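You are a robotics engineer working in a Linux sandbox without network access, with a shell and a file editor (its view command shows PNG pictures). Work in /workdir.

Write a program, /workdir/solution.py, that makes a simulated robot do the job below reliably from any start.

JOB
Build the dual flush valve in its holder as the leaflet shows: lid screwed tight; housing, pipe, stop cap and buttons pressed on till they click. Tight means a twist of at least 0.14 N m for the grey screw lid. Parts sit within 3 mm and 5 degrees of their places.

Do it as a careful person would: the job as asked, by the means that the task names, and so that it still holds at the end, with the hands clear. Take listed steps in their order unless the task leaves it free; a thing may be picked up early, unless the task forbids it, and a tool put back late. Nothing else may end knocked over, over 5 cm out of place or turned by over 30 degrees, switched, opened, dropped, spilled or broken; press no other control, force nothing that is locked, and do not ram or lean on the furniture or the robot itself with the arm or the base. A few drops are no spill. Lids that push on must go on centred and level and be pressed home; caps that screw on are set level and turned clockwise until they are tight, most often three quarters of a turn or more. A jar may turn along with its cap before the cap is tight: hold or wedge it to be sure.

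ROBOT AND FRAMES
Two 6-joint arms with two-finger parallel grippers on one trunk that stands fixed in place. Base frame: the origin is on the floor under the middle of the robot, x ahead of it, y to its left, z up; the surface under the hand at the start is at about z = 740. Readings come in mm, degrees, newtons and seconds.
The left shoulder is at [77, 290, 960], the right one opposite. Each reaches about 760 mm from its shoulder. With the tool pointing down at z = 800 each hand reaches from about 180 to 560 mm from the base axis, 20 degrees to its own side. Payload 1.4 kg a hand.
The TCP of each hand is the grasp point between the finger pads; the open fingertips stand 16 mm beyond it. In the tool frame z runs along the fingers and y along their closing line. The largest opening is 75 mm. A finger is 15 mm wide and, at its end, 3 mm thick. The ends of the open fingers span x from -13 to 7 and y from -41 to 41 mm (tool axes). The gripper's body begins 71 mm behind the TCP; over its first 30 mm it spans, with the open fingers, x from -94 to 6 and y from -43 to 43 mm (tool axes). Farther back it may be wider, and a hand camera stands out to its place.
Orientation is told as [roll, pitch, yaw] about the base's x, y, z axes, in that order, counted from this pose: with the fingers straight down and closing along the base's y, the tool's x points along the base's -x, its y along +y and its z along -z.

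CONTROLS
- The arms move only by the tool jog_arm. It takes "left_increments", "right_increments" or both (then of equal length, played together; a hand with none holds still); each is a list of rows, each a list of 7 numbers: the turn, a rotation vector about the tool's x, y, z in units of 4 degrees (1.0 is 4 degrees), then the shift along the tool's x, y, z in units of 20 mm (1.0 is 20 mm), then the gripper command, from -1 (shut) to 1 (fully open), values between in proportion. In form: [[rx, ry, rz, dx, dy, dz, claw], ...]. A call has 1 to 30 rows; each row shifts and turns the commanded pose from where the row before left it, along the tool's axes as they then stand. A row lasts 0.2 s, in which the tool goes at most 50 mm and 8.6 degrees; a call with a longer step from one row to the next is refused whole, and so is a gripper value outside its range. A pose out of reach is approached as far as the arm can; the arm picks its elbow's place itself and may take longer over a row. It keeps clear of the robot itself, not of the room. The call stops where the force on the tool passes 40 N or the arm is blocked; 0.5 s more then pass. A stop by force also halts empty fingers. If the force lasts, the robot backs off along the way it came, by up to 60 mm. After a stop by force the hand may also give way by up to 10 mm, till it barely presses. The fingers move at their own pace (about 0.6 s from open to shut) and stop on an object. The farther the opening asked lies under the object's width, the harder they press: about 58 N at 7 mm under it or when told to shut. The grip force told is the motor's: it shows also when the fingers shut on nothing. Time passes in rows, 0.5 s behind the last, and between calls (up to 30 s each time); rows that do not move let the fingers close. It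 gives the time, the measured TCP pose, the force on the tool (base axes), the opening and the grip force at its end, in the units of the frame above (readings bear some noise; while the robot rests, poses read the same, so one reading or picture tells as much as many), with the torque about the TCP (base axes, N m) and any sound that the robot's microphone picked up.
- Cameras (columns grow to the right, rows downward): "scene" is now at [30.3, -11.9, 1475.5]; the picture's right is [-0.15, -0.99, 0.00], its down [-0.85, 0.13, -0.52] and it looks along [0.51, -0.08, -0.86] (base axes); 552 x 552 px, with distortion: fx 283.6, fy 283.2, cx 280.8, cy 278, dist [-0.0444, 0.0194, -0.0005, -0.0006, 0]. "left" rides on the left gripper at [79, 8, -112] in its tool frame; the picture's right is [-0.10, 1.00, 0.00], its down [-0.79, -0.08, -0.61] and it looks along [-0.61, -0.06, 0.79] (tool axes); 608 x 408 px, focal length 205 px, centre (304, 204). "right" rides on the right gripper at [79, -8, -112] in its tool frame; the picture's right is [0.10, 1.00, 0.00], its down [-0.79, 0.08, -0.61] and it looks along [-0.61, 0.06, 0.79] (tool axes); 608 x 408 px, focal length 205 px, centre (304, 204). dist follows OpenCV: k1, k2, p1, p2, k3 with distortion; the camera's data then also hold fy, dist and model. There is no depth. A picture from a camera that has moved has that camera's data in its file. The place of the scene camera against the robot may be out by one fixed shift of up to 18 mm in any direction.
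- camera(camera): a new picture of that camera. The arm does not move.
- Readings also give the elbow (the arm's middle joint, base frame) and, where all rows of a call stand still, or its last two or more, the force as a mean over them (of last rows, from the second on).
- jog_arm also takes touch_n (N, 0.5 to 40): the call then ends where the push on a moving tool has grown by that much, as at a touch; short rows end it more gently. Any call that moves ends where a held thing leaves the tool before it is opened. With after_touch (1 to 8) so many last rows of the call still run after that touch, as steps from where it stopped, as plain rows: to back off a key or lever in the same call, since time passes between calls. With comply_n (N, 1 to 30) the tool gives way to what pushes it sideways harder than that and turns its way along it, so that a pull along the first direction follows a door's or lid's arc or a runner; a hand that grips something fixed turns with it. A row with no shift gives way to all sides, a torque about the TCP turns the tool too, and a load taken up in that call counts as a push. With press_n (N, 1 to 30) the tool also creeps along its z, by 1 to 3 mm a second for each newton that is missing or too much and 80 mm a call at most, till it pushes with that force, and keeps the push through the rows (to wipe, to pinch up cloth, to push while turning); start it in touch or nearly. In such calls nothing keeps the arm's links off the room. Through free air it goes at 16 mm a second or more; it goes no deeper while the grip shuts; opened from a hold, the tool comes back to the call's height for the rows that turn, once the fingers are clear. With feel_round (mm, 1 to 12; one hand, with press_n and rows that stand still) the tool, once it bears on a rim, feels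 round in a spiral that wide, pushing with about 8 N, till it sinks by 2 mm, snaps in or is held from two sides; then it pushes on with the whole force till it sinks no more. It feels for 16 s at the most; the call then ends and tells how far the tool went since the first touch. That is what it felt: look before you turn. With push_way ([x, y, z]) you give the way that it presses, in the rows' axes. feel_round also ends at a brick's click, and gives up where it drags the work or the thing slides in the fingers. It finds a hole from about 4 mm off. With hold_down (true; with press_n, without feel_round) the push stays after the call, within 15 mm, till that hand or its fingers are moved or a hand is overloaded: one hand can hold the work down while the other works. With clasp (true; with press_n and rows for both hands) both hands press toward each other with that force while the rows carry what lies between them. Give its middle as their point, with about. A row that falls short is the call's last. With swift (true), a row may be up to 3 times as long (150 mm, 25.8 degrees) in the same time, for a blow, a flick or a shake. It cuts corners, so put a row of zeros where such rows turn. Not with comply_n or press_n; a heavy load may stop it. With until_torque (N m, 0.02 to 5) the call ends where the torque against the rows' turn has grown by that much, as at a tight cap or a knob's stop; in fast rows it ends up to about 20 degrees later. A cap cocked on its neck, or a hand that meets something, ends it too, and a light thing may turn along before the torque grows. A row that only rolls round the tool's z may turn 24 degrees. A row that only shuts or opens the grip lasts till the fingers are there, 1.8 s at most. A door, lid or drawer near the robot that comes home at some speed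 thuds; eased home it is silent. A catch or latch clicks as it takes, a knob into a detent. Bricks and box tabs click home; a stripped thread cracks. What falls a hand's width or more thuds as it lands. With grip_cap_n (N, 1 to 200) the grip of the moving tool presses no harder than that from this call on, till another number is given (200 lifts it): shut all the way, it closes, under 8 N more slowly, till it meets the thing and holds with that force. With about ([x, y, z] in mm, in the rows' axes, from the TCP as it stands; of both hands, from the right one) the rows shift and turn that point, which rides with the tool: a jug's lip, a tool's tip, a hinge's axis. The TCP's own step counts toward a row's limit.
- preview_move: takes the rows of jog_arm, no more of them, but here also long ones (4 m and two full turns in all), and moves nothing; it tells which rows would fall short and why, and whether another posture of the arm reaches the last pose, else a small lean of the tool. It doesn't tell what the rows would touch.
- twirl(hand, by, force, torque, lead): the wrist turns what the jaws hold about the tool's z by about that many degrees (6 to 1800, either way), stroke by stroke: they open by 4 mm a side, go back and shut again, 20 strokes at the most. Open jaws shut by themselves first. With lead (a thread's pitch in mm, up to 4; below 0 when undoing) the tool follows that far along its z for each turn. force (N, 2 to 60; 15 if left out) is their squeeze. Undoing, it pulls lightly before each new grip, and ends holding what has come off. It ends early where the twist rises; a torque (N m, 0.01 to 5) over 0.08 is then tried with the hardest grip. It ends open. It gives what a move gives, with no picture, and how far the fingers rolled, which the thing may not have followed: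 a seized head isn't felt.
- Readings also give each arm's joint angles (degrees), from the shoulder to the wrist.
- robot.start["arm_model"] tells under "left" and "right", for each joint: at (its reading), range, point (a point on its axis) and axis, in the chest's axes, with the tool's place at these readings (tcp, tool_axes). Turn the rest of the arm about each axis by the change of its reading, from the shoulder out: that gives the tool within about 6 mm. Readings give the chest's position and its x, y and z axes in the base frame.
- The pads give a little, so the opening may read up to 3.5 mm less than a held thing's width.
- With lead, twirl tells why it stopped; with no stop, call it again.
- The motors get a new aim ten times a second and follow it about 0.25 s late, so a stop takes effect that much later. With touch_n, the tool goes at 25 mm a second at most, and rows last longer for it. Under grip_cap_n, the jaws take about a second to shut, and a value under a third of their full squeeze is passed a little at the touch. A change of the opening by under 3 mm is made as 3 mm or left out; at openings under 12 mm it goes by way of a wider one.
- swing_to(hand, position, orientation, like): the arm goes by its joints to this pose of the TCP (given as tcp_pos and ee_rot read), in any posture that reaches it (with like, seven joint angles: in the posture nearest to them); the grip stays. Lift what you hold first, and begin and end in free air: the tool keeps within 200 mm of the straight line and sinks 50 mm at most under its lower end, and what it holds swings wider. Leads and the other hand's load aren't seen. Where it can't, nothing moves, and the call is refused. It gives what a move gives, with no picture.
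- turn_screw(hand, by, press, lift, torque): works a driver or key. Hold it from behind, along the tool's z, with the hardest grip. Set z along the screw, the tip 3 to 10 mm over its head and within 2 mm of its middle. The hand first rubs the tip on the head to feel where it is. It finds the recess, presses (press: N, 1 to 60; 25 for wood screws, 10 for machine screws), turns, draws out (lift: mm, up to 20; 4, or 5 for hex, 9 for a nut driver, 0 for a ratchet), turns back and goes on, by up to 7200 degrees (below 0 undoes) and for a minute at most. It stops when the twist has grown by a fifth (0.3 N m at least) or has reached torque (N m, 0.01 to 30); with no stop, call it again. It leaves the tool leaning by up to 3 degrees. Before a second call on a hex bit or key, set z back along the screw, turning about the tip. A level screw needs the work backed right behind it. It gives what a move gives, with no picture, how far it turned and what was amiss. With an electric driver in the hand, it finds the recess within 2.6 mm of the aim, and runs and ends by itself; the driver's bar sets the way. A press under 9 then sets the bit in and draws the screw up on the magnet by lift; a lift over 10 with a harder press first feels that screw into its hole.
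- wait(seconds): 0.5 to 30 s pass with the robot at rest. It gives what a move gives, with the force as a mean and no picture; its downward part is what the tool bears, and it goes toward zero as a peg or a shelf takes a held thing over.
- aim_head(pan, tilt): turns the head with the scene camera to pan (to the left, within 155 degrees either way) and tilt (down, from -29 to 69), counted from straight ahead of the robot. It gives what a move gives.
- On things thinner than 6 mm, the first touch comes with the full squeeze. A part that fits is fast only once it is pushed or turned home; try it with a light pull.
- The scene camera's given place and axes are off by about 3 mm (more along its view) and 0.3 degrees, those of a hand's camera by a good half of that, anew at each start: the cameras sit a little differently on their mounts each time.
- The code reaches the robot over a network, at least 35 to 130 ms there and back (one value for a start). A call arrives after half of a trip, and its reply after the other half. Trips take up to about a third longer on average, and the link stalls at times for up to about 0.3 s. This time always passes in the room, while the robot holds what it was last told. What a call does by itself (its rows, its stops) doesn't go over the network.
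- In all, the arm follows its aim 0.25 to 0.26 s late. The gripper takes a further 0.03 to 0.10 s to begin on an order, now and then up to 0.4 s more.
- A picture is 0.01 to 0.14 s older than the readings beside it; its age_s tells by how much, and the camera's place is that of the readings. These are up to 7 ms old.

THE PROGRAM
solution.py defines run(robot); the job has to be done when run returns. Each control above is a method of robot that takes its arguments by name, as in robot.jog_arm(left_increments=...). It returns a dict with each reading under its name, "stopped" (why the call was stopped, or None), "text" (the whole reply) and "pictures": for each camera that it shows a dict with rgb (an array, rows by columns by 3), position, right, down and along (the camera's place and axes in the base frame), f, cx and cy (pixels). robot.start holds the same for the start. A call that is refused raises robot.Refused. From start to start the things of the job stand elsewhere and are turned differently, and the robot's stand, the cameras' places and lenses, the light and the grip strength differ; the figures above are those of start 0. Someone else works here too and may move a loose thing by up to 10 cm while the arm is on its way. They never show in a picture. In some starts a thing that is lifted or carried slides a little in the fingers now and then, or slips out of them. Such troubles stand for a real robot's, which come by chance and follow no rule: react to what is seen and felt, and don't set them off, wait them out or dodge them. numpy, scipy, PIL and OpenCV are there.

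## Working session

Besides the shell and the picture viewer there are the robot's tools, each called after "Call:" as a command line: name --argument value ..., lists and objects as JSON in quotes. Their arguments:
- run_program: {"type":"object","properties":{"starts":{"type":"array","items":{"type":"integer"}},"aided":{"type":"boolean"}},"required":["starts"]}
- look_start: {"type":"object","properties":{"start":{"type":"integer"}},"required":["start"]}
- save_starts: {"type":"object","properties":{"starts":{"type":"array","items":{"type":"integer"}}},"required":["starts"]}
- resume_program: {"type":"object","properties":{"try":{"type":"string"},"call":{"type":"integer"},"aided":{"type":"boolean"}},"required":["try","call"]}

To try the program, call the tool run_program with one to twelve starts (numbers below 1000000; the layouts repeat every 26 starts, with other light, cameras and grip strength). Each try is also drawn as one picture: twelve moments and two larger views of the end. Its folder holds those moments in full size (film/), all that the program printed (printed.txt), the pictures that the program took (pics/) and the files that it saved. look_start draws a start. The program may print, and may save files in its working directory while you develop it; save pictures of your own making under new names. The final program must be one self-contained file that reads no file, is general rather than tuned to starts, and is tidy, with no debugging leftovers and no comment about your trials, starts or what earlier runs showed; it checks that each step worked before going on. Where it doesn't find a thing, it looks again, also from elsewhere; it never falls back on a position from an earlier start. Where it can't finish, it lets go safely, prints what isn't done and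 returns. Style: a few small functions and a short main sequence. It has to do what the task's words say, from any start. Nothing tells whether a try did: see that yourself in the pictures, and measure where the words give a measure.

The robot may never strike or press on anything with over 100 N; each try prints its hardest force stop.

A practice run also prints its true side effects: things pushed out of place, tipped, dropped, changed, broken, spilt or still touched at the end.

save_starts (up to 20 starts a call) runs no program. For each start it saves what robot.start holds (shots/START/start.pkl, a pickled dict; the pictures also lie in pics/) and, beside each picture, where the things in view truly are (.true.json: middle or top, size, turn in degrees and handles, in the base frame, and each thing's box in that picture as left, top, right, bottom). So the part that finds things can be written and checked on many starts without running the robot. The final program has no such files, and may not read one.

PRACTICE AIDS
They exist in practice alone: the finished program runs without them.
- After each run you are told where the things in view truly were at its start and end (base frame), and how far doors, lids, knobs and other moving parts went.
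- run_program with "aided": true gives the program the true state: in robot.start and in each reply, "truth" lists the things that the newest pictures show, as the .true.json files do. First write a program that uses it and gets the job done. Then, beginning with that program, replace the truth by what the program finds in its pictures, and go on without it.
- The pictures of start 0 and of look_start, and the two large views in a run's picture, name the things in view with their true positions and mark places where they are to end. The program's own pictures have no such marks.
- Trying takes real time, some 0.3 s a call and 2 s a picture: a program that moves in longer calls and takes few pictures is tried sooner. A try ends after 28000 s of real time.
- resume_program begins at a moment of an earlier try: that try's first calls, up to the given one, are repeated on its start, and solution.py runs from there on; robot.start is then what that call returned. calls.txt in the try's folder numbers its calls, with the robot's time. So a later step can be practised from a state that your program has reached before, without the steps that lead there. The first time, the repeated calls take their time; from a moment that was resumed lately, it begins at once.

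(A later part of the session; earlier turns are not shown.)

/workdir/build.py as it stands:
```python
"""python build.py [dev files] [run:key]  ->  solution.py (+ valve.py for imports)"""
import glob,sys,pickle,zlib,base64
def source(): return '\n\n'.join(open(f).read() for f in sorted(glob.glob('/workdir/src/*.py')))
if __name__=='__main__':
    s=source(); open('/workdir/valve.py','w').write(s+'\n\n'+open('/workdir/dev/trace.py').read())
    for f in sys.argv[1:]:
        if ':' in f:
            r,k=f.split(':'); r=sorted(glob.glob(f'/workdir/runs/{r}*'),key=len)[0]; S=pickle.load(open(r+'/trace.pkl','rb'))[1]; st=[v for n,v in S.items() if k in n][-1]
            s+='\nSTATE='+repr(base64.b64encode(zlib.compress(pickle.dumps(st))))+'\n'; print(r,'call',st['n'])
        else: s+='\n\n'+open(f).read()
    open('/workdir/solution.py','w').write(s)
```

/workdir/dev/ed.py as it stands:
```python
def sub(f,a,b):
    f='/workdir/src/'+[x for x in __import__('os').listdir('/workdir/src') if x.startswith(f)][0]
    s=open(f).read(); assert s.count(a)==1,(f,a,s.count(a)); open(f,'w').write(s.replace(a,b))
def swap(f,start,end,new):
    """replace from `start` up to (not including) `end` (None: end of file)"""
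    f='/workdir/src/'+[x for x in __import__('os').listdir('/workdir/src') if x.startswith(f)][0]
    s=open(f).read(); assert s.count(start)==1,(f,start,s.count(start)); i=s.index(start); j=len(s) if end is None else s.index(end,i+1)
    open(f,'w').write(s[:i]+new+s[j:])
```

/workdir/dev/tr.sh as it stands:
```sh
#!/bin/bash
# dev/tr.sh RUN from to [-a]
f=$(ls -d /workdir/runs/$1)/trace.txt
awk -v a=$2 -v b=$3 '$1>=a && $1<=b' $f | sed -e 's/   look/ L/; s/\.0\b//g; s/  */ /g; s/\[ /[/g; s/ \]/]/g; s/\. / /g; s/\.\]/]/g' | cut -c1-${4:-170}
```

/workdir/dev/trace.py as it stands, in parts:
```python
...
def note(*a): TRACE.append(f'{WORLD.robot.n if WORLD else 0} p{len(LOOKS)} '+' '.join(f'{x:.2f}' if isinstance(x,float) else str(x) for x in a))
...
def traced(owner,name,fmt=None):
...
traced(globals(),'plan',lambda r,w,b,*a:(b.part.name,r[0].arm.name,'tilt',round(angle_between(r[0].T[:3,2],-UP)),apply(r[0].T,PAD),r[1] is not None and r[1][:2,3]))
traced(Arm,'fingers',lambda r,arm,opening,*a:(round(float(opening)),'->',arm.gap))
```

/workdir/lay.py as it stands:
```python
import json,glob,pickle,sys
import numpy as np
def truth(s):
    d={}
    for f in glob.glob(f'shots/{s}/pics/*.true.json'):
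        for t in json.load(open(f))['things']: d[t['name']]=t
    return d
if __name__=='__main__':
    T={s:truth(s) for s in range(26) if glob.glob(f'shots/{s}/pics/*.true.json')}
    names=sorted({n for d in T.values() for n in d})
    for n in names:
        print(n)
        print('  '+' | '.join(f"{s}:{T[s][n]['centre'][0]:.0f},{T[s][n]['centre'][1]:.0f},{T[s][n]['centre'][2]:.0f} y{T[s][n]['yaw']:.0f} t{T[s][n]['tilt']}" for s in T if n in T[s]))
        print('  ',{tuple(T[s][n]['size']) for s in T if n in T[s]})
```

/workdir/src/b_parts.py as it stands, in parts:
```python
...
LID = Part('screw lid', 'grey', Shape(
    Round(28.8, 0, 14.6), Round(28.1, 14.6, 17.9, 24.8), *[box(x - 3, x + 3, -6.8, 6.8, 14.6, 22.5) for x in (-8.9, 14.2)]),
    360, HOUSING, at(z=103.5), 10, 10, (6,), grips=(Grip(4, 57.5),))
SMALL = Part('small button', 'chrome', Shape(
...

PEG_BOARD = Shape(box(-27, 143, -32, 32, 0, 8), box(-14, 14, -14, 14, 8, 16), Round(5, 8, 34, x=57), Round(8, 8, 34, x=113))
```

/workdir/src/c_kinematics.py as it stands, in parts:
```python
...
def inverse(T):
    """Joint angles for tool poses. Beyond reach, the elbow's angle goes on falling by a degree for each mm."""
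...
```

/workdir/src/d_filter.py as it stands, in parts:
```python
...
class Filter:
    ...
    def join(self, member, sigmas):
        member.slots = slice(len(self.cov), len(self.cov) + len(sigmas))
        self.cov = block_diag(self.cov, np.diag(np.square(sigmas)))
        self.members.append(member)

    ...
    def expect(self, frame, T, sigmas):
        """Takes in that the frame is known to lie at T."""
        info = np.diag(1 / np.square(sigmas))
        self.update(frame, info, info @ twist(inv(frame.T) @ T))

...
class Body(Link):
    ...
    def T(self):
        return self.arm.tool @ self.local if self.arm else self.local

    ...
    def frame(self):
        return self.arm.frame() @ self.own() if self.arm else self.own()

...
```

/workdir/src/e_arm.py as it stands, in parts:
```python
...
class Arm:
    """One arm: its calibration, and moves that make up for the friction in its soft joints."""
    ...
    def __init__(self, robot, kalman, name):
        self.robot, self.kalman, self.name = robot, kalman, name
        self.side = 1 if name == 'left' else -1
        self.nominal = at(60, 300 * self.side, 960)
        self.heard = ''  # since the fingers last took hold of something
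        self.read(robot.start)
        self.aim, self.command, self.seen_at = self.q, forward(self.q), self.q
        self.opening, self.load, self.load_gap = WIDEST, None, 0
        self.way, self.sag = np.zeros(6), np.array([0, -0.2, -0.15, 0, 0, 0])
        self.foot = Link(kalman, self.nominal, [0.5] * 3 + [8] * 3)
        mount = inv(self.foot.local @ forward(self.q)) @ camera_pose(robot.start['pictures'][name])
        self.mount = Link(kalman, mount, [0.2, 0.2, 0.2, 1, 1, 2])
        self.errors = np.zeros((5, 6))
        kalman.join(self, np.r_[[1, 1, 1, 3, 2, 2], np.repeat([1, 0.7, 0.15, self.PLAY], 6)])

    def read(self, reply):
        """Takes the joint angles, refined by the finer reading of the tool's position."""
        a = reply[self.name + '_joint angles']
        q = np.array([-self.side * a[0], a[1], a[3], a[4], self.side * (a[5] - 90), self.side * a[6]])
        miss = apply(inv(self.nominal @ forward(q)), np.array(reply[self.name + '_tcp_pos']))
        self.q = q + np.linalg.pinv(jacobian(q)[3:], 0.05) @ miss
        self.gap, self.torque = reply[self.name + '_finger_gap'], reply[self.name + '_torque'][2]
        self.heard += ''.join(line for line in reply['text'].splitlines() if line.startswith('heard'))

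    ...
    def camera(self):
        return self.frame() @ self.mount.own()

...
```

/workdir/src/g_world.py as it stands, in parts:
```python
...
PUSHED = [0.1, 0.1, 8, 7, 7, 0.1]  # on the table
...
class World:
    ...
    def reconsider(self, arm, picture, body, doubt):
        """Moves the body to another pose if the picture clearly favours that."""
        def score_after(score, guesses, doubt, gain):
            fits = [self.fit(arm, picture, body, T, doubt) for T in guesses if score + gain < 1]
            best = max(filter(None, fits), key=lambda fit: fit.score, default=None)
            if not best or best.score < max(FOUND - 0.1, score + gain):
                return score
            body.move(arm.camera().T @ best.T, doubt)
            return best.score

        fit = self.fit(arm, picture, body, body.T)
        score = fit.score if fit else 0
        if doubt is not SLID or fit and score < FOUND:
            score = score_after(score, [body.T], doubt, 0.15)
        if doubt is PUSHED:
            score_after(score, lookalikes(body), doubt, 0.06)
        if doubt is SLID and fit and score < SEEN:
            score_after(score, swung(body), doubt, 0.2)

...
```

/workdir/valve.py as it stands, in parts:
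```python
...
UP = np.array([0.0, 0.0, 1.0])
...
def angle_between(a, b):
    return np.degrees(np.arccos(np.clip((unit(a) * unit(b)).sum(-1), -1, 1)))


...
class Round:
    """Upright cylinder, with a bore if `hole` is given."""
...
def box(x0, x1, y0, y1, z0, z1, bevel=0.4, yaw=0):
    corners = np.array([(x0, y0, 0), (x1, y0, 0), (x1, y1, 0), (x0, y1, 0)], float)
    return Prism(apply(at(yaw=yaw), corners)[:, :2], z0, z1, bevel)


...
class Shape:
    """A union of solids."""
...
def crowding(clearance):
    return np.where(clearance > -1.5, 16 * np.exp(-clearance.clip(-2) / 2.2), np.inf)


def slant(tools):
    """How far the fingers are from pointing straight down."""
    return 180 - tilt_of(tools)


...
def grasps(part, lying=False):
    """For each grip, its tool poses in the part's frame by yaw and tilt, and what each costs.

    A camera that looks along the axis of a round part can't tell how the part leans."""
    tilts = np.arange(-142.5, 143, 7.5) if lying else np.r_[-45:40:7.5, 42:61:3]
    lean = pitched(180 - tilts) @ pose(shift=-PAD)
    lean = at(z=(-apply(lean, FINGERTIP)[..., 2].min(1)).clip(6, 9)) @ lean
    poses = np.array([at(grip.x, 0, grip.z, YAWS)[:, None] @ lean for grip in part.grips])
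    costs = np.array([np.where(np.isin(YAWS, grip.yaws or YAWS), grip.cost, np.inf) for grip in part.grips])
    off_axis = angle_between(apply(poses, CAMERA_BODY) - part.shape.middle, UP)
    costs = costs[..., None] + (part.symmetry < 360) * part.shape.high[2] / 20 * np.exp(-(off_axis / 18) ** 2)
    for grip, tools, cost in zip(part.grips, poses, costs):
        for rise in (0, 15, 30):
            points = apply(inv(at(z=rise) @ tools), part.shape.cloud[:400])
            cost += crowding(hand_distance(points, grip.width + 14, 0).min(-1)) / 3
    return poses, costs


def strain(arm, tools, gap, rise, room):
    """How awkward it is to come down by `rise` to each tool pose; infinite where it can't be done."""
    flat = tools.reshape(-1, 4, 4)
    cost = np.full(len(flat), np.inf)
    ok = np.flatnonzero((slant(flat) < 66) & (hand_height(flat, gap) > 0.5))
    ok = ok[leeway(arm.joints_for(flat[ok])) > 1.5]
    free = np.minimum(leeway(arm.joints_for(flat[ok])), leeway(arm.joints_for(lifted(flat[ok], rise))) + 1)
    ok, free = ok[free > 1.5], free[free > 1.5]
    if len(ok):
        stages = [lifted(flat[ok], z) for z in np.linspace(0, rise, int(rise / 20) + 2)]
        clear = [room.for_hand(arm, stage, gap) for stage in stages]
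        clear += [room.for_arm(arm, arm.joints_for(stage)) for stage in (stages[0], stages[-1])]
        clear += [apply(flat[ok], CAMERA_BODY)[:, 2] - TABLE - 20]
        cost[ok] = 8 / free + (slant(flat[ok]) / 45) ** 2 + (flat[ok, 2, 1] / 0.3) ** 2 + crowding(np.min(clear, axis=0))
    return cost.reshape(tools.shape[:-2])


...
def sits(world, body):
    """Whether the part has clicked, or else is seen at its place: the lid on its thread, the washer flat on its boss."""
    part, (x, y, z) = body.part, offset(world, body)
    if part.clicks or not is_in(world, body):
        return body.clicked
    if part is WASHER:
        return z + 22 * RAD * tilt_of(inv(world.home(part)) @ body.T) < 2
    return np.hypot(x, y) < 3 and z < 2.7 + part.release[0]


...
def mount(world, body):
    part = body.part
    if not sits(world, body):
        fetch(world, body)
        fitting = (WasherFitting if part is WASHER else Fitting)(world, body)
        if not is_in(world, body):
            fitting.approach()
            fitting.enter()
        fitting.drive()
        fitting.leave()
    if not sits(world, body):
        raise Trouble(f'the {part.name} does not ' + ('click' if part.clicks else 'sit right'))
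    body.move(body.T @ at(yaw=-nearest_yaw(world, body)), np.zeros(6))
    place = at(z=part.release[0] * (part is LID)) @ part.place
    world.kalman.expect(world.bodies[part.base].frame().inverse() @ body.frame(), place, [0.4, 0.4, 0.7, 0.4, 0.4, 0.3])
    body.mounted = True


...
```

View /workdir/v/a.png

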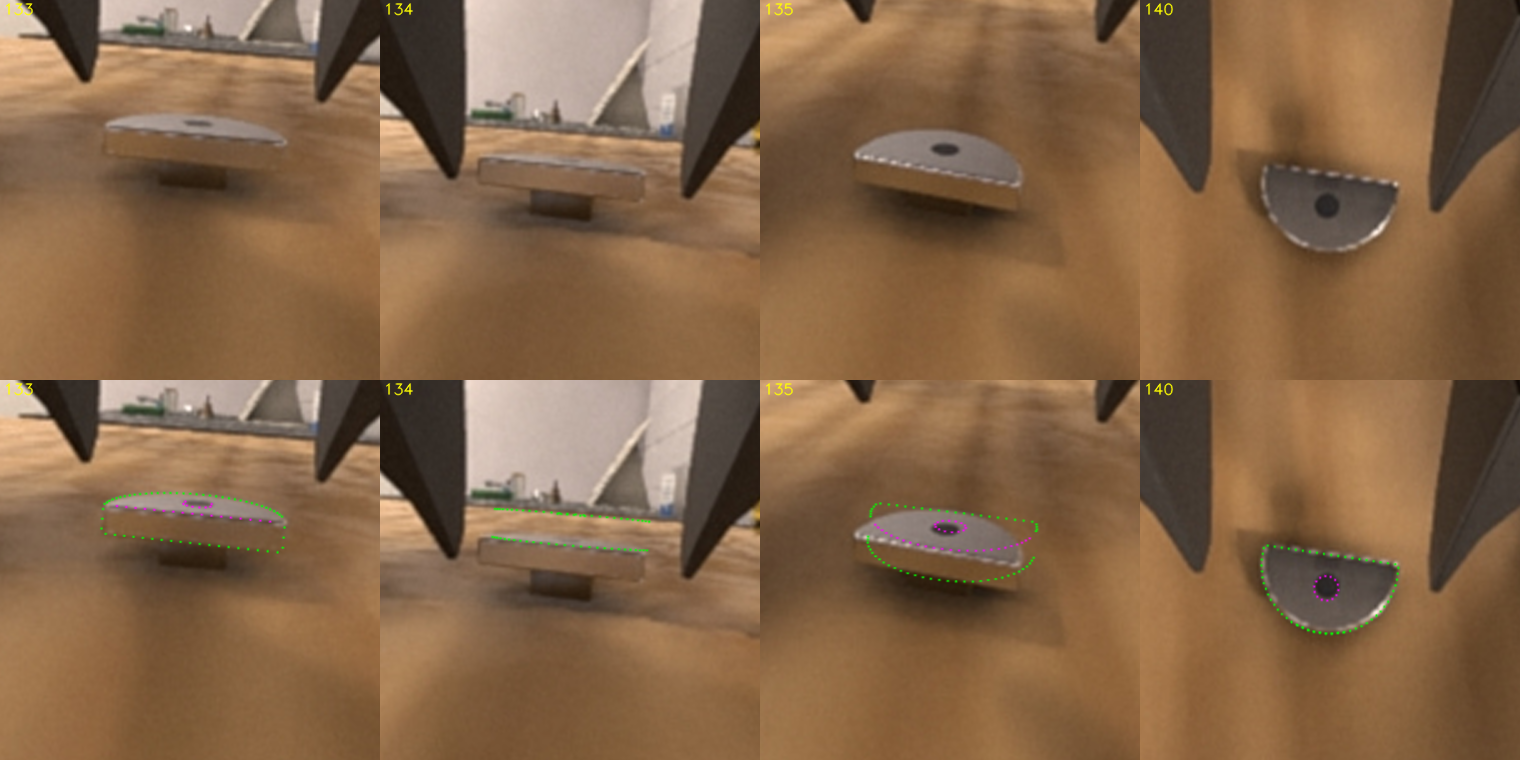

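```bash
cd /workdir && PYTHONPATH=dev python - <<'E'
from ed import *
sub('e',"self.heard += ''.join(line for line in reply['text'].splitlines() if line.startswith('heard'))","self.heard += reply['text']")
sub('e',"self.heard = ''  # since the fingers last took hold of something","self.heard = ''  # the replies, with their sounds, since the fingers last took hold of something")
sub('i',"""    for grip, tools, cost in zip(part.grips, poses, costs):""","""    costs += (part.colour == 'chrome') * ((off_axis - 60).clip(0) / 20) ** 2
    for grip, tools, cost in zip(part.grips, poses, costs):""")
sub('i',"""    A camera that looks along the axis of a round part can't tell how the part leans.\"\"\"""","""    From along its axis a camera can't tell how a round part leans, nor from the side where a chrome one is.\"\"\"""")
sub('g',"""        if doubt is PUSHED:
""","""        edge_on = angle_between(arm.camera().T[:3, 3] - body.centre, UP) > 68 and body.shape.high[2] < 30
        if doubt is PUSHED and not edge_on:
""")
sub('b',"""    Round(28.8, 0, 14.6), Round(28.1, 14.6, 17.9, 24.8), *[box(x - 3, x + 3, -6.8, 6.8, 14.6, 22.5) for x in (-8.9, 14.2)]),""",
"""    Round(28.8, 0, 14.6), Round(28.1, 14.6, 17.9, 24.8),
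    *[box(x - 3, x + 3, -6.8, 6.8, 14.6, 22.5) for x in (-8.9, 14.2)]),""")
sub('b',"""PEG_BOARD = Shape(box(-27, 143, -32, 32, 0, 8), box(-14, 14, -14, 14, 8, 16), Round(5, 8, 34, x=57), Round(8, 8, 34, x=113))""",
"""PEG_BOARD = Shape(
    box(-27, 143, -32, 32, 0, 8), box(-14, 14, -14, 14, 8, 16), Round(5, 8, 34, x=57), Round(8, 8, 34, x=113))""")
sub('i',"""        cost[ok] = 8 / free + (slant(flat[ok]) / 45) ** 2 + (flat[ok, 2, 1] / 0.3) ** 2 + crowding(np.min(clear, axis=0))""",
"""        lean = (slant(flat[ok]) / 45) ** 2 + (flat[ok, 2, 1] / 0.3) ** 2
        cost[ok] = 8 / free + lean + crowding(np.min(clear, axis=0))""")
sub('j','''"""Whether the part has clicked, or else is seen at its place: the lid on its thread, the washer flat on its boss."""''','''"""Whether the part has clicked, or is seen at its place: the lid on its thread, the washer flat on its boss."""''')
sub('k',"""    world.kalman.expect(world.bodies[part.base].frame().inverse() @ body.frame(), place, [0.4, 0.4, 0.7, 0.4, 0.4, 0.3])""",
"""    on_base = world.bodies[part.base].frame().inverse() @ body.frame()
    world.kalman.expect(on_base, place, [0.4, 0.4, 0.7, 0.4, 0.4, 0.3])""")
p='dev/trace.py'; s=open(p).read()
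s=s.replace("traced(Arm,'fingers',lambda r,arm,opening,*a:(round(float(opening)),'->',arm.gap))\n","""_fing=Arm.fingers
def _f(arm,opening,*a):
    _fing(arm,opening,*a)
    if WORLD and (opening==43 or opening==0 and sys._getframe(1).f_code.co_name=='grip'): note('  shut',opening,'->',round(arm.gap,1))
Arm.fingers=_f
""")
open(p,'w').write(s)
E
awk 'length>120{print FILENAME": "FNR}' src/*.py; python build.py; cat dev/plans.py; time python dev/plans.py 4 14 16 2>&1 | cut -c1-400; dev/tr.sh 029_start66 196 212; dev/tr.sh 029_start68 315 345
```

```text
"""offline planner test from truth: python dev/plans.py 0 1 2 ..."""
import sys; sys.path.insert(0,'/workdir')
from valve import *
import valve, json
from lay import truth
class R: start=pickle.load(open('/workdir/shots/0/start.pkl','rb')); n=0
HS=pickle.load(open('/workdir/dev/holders.pkl','rb'))
def setup(s):
    H=HS[s]; w=World(R); w.bodies[HOLDER].put(at(*H[:2],740,H[2]),[1]*6); T=truth(s)
    for n,t in T.items():
        if n in NAMES:
            p=NAMES[n]; P=at(*t['centre'][:2],0,t['yaw'])@resting(p,t['tilt'],0,t['foot_top_z'][0]-740 if p in(WASHER,PIPE) else 0)
            if p.symmetry==360: P=at(*(np.array(t['centre'])-apply(P,p.shape.middle))[:2])@P
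            w.bodies[p].put(P,[1]*6)
    if 'peg board' in T and w.bodies[WASHER].known and w.bodies[PIPE].known:
        a,b=w.bodies[WASHER],w.bodies[PIPE]; w.peg_board=apply(at(*a.centre[:2],TABLE,heading(b.centre-a.centre)),PEG_BOARD.cloud)
    loc=apply(inv(bench(w)),GRID); w.bare[(np.abs(loc[...,0])<520)&(loc[...,1]>-215)&(loc[...,1]<np.where(np.abs(loc[...,0])<230,230,380))]=1
    for b in w.known(): w.bare[b.shape.distance(apply(inv(b.T),GRID+UP*3))<6]=0
    return w
def trial(s):
    w=setup(s); out=[]; t0=time.time()
    for p in STEPS:
        b=w.bodies[p]; txt=p.name.split()[-1 if p not in(BLUE,GREEN,SMALL,LARGE) else 0][:4]+':'
        try:
            for k in range(5 if b.known else 0):
                g,rest=plan(w,b); tool=b.T@g.T; txt+=f'{g.arm.name[0]}{angle_between(tool[:3,2],-UP):.0f}'
                if rest is None: break
                txt+='>' if tilt_of(rest)<45 else '=>'; b.put(rest,[1]*6)
            if b.known:
                a=g.arm; pick=a.joints_for(at(z=g.rise)@b.T@g.T); a.opening=a.gap=min(75,g.width+16); a.q=np.array([50.*a.side,-5,98,72,0,0]); route(w,a,pick); a.q=a.joints_for(at(z=36)@b.T@g.T); b.arm,b.local,a.gap,a.opening,a.load=a,inv(g.T),g.width,0,b; f=Fitting(w,b); route(w,a,a.joints_for(f.over(p.entry+22)[0])); b.arm=a.load=None
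                tilt=angle_between(g.T[:3,2],-UP); txt+=(f'/{tilt:.0f}' if abs(tilt-angle_between(tool[:3,2],-UP))>3 else '')+(f'^{f.release}' if f.release>p.release[0] else '')
        except Trouble as e: txt+='FAIL '+str(e); [setattr(a,'load',None) for a in w.arms]
        b.put(w.home(p),[1]*6); b.mounted=True
        if p is LID:
            try: g,sw=plan_stroke(w,b); txt+=f'({g.arm.name[0]}{angle_between(g.T[:3,2],-UP):.0f},{sw})'
            except Trouble: txt+='(FAIL)'
        out.append(txt)
    print(s,' '.join(out),round(time.time()-t0),flush=True)
if __name__=='__main__':
    for s in sys.argv[1:]: trial(int(s))
Traceback (most recent call last):
  File "/workdir/dev/plans.py", line 40, in <module>
    for s in sys.argv[1:]: trial(int(s))
                           ~~~~~^^^^^^^^
  File "/workdir/dev/plans.py", line 35, in trial
    try: g,sw=plan_stroke(w,b); txt+=f'({g.arm.name[0]}{angle_between(g.T[:3,2],-UP):.0f},{sw})'
         ^^^^
ValueError: too many values to unpack (expected 2)
201 p64 plan housing right tilt 15 [0 0 79.5] False
204 p65 L housing 0.81 base 0.64 gap 73 JUMP 61.10 err [9 12.1 0.9] true [409, -368, 797] 0 -122.00
204 p65 PRINT Trying again: the housing lies differently.
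207 p65 plan housing right tilt 15 [0 0 79.5] False
209 p66 L housing 0.81 base 0.64 gap 73 err [9.2 12.1 1] true [409, -368, 797] 0 -122.00
212 p67 L housing 0.76 base 0.64 gap 73 err [8.9 12.1 1] true [409, -368, 797] 0 -122.00
316 p91 L housing 0.77 base None gap 56 JUMP 6.07 err [5.2 2.2 1.2] true [345, -200, 803] 87 125.00
321 p91 plan housing right tilt 45 [0 0 80.8] False
325 p92 L housing 0.02 base 0.72 gap 73 err [3.1 92.9 -0.6] true [352, -289, 769] 90 65.00
325 p92 PRINT Trying again: the housing is not where it was.
334 p95 plan housing right tilt 52 [0 0 60.8] False
336 p96 L housing 0.73 base 0.70 gap 73 err [4.9 2 0.6] true [352, -289, 769] 90 65.00
339 p97 L housing 0.71 base 0.69 gap 73 err [4.9 2.1 0.8] true [352, -289, 769] 90 65.00
341 p98 L housing 0.73 base 0.68 gap 73 err [4.8 2.1 1] true [352, -289, 769] 90 65.00
344 p99 L housing 0.71 base 0.70 gap 57 err [4.4 2.4 0.8] true [355, -289, 800] 90 65.00
real	0m25.475s
user	0m26.807s
sys	0m0.420s
```

```bash
cd /workdir && ls && wc -l src/*.py && sed -n 1,70p dev/plans.py
```

```text
build.py
dev
lay.py
mont.py
pics
runs
shots
solution.py
src
start0
v
valve.py
  272 src/a_geometry.py
   71 src/b_parts.py
  104 src/c_kinematics.py
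  118 src/d_filter.py
  185 src/e_arm.py
  188 src/f_vision.py
  220 src/g_world.py
  175 src/h_paths.py
  152 src/i_plans.py
  317 src/j_handling.py
  120 src/k_job.py
 1922 total
"""offline planner test from truth: python dev/plans.py 0 1 2 ..."""
import sys; sys.path.insert(0,'/workdir')
from valve import *
import valve, json
from lay import truth
class R: start=pickle.load(open('/workdir/shots/0/start.pkl','rb')); n=0
HS=pickle.load(open('/workdir/dev/holders.pkl','rb'))
def setup(s):
    H=HS[s]; w=World(R); w.bodies[HOLDER].put(at(*H[:2],740,H[2]),[1]*6); T=truth(s)
    for n,t in T.items():
        if n in NAMES:
            p=NAMES[n]; P=at(*t['centre'][:2],0,t['yaw'])@resting(p,t['tilt'],0,t['foot_top_z'][0]-740 if p in(WASHER,PIPE) else 0)
            if p.symmetry==360: P=at(*(np.array(t['centre'])-apply(P,p.shape.middle))[:2])@P
            w.bodies[p].put(P,[1]*6)
    if 'peg board' in T and w.bodies[WASHER].known and w.bodies[PIPE].known:
        a,b=w.bodies[WASHER],w.bodies[PIPE]; w.peg_board=apply(at(*a.centre[:2],TABLE,heading(b.centre-a.centre)),PEG_BOARD.cloud)
    loc=apply(inv(bench(w)),GRID); w.bare[(np.abs(loc[...,0])<520)&(loc[...,1]>-215)&(loc[...,1]<np.where(np.abs(loc[...,0])<230,230,380))]=1
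    for b in w.known(): w.bare[b.shape.distance(apply(inv(b.T),GRID+UP*3))<6]=0
    return w
def trial(s):
    w=setup(s); out=[]; t0=time.time()
    for p in STEPS:
        b=w.bodies[p]; txt=p.name.split()[-1 if p not in(BLUE,GREEN,SMALL,LARGE) else 0][:4]+':'
        try:
            for k in range(5 if b.known else 0):
                g,rest=plan(w,b); tool=b.T@g.T; txt+=f'{g.arm.name[0]}{angle_between(tool[:3,2],-UP):.0f}'
                if rest is None: break
                txt+='>' if tilt_of(rest)<45 else '=>'; b.put(rest,[1]*6)
            if b.known:
                a=g.arm; pick=a.joints_for(at(z=g.rise)@b.T@g.T); a.opening=a.gap=min(75,g.width+16); a.q=np.array([50.*a.side,-5,98,72,0,0]); route(w,a,pick); a.q=a.joints_for(at(z=36)@b.T@g.T); b.arm,b.local,a.gap,a.opening,a.load=a,inv(g.T),g.width,0,b; f=Fitting(w,b); route(w,a,a.joints_for(f.over(p.entry+22)[0])); b.arm=a.load=None
                tilt=angle_between(g.T[:3,2],-UP); txt+=(f'/{tilt:.0f}' if abs(tilt-angle_between(tool[:3,2],-UP))>3 else '')+(f'^{f.release}' if f.release>p.release[0] else '')
        except Trouble as e: txt+='FAIL '+str(e); [setattr(a,'load',None) for a in w.arms]
        b.put(w.home(p),[1]*6); b.mounted=True
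        if p is LID:
            try: g,sw=plan_stroke(w,b); txt+=f'({g.arm.name[0]}{angle_between(g.T[:3,2],-UP):.0f},{sw})'
            except Trouble: txt+='(FAIL)'
        out.append(txt)
    print(s,' '.join(out),round(time.time()-t0),flush=True)
if __name__=='__main__':
    for s in sys.argv[1:]: trial(int(s))
```

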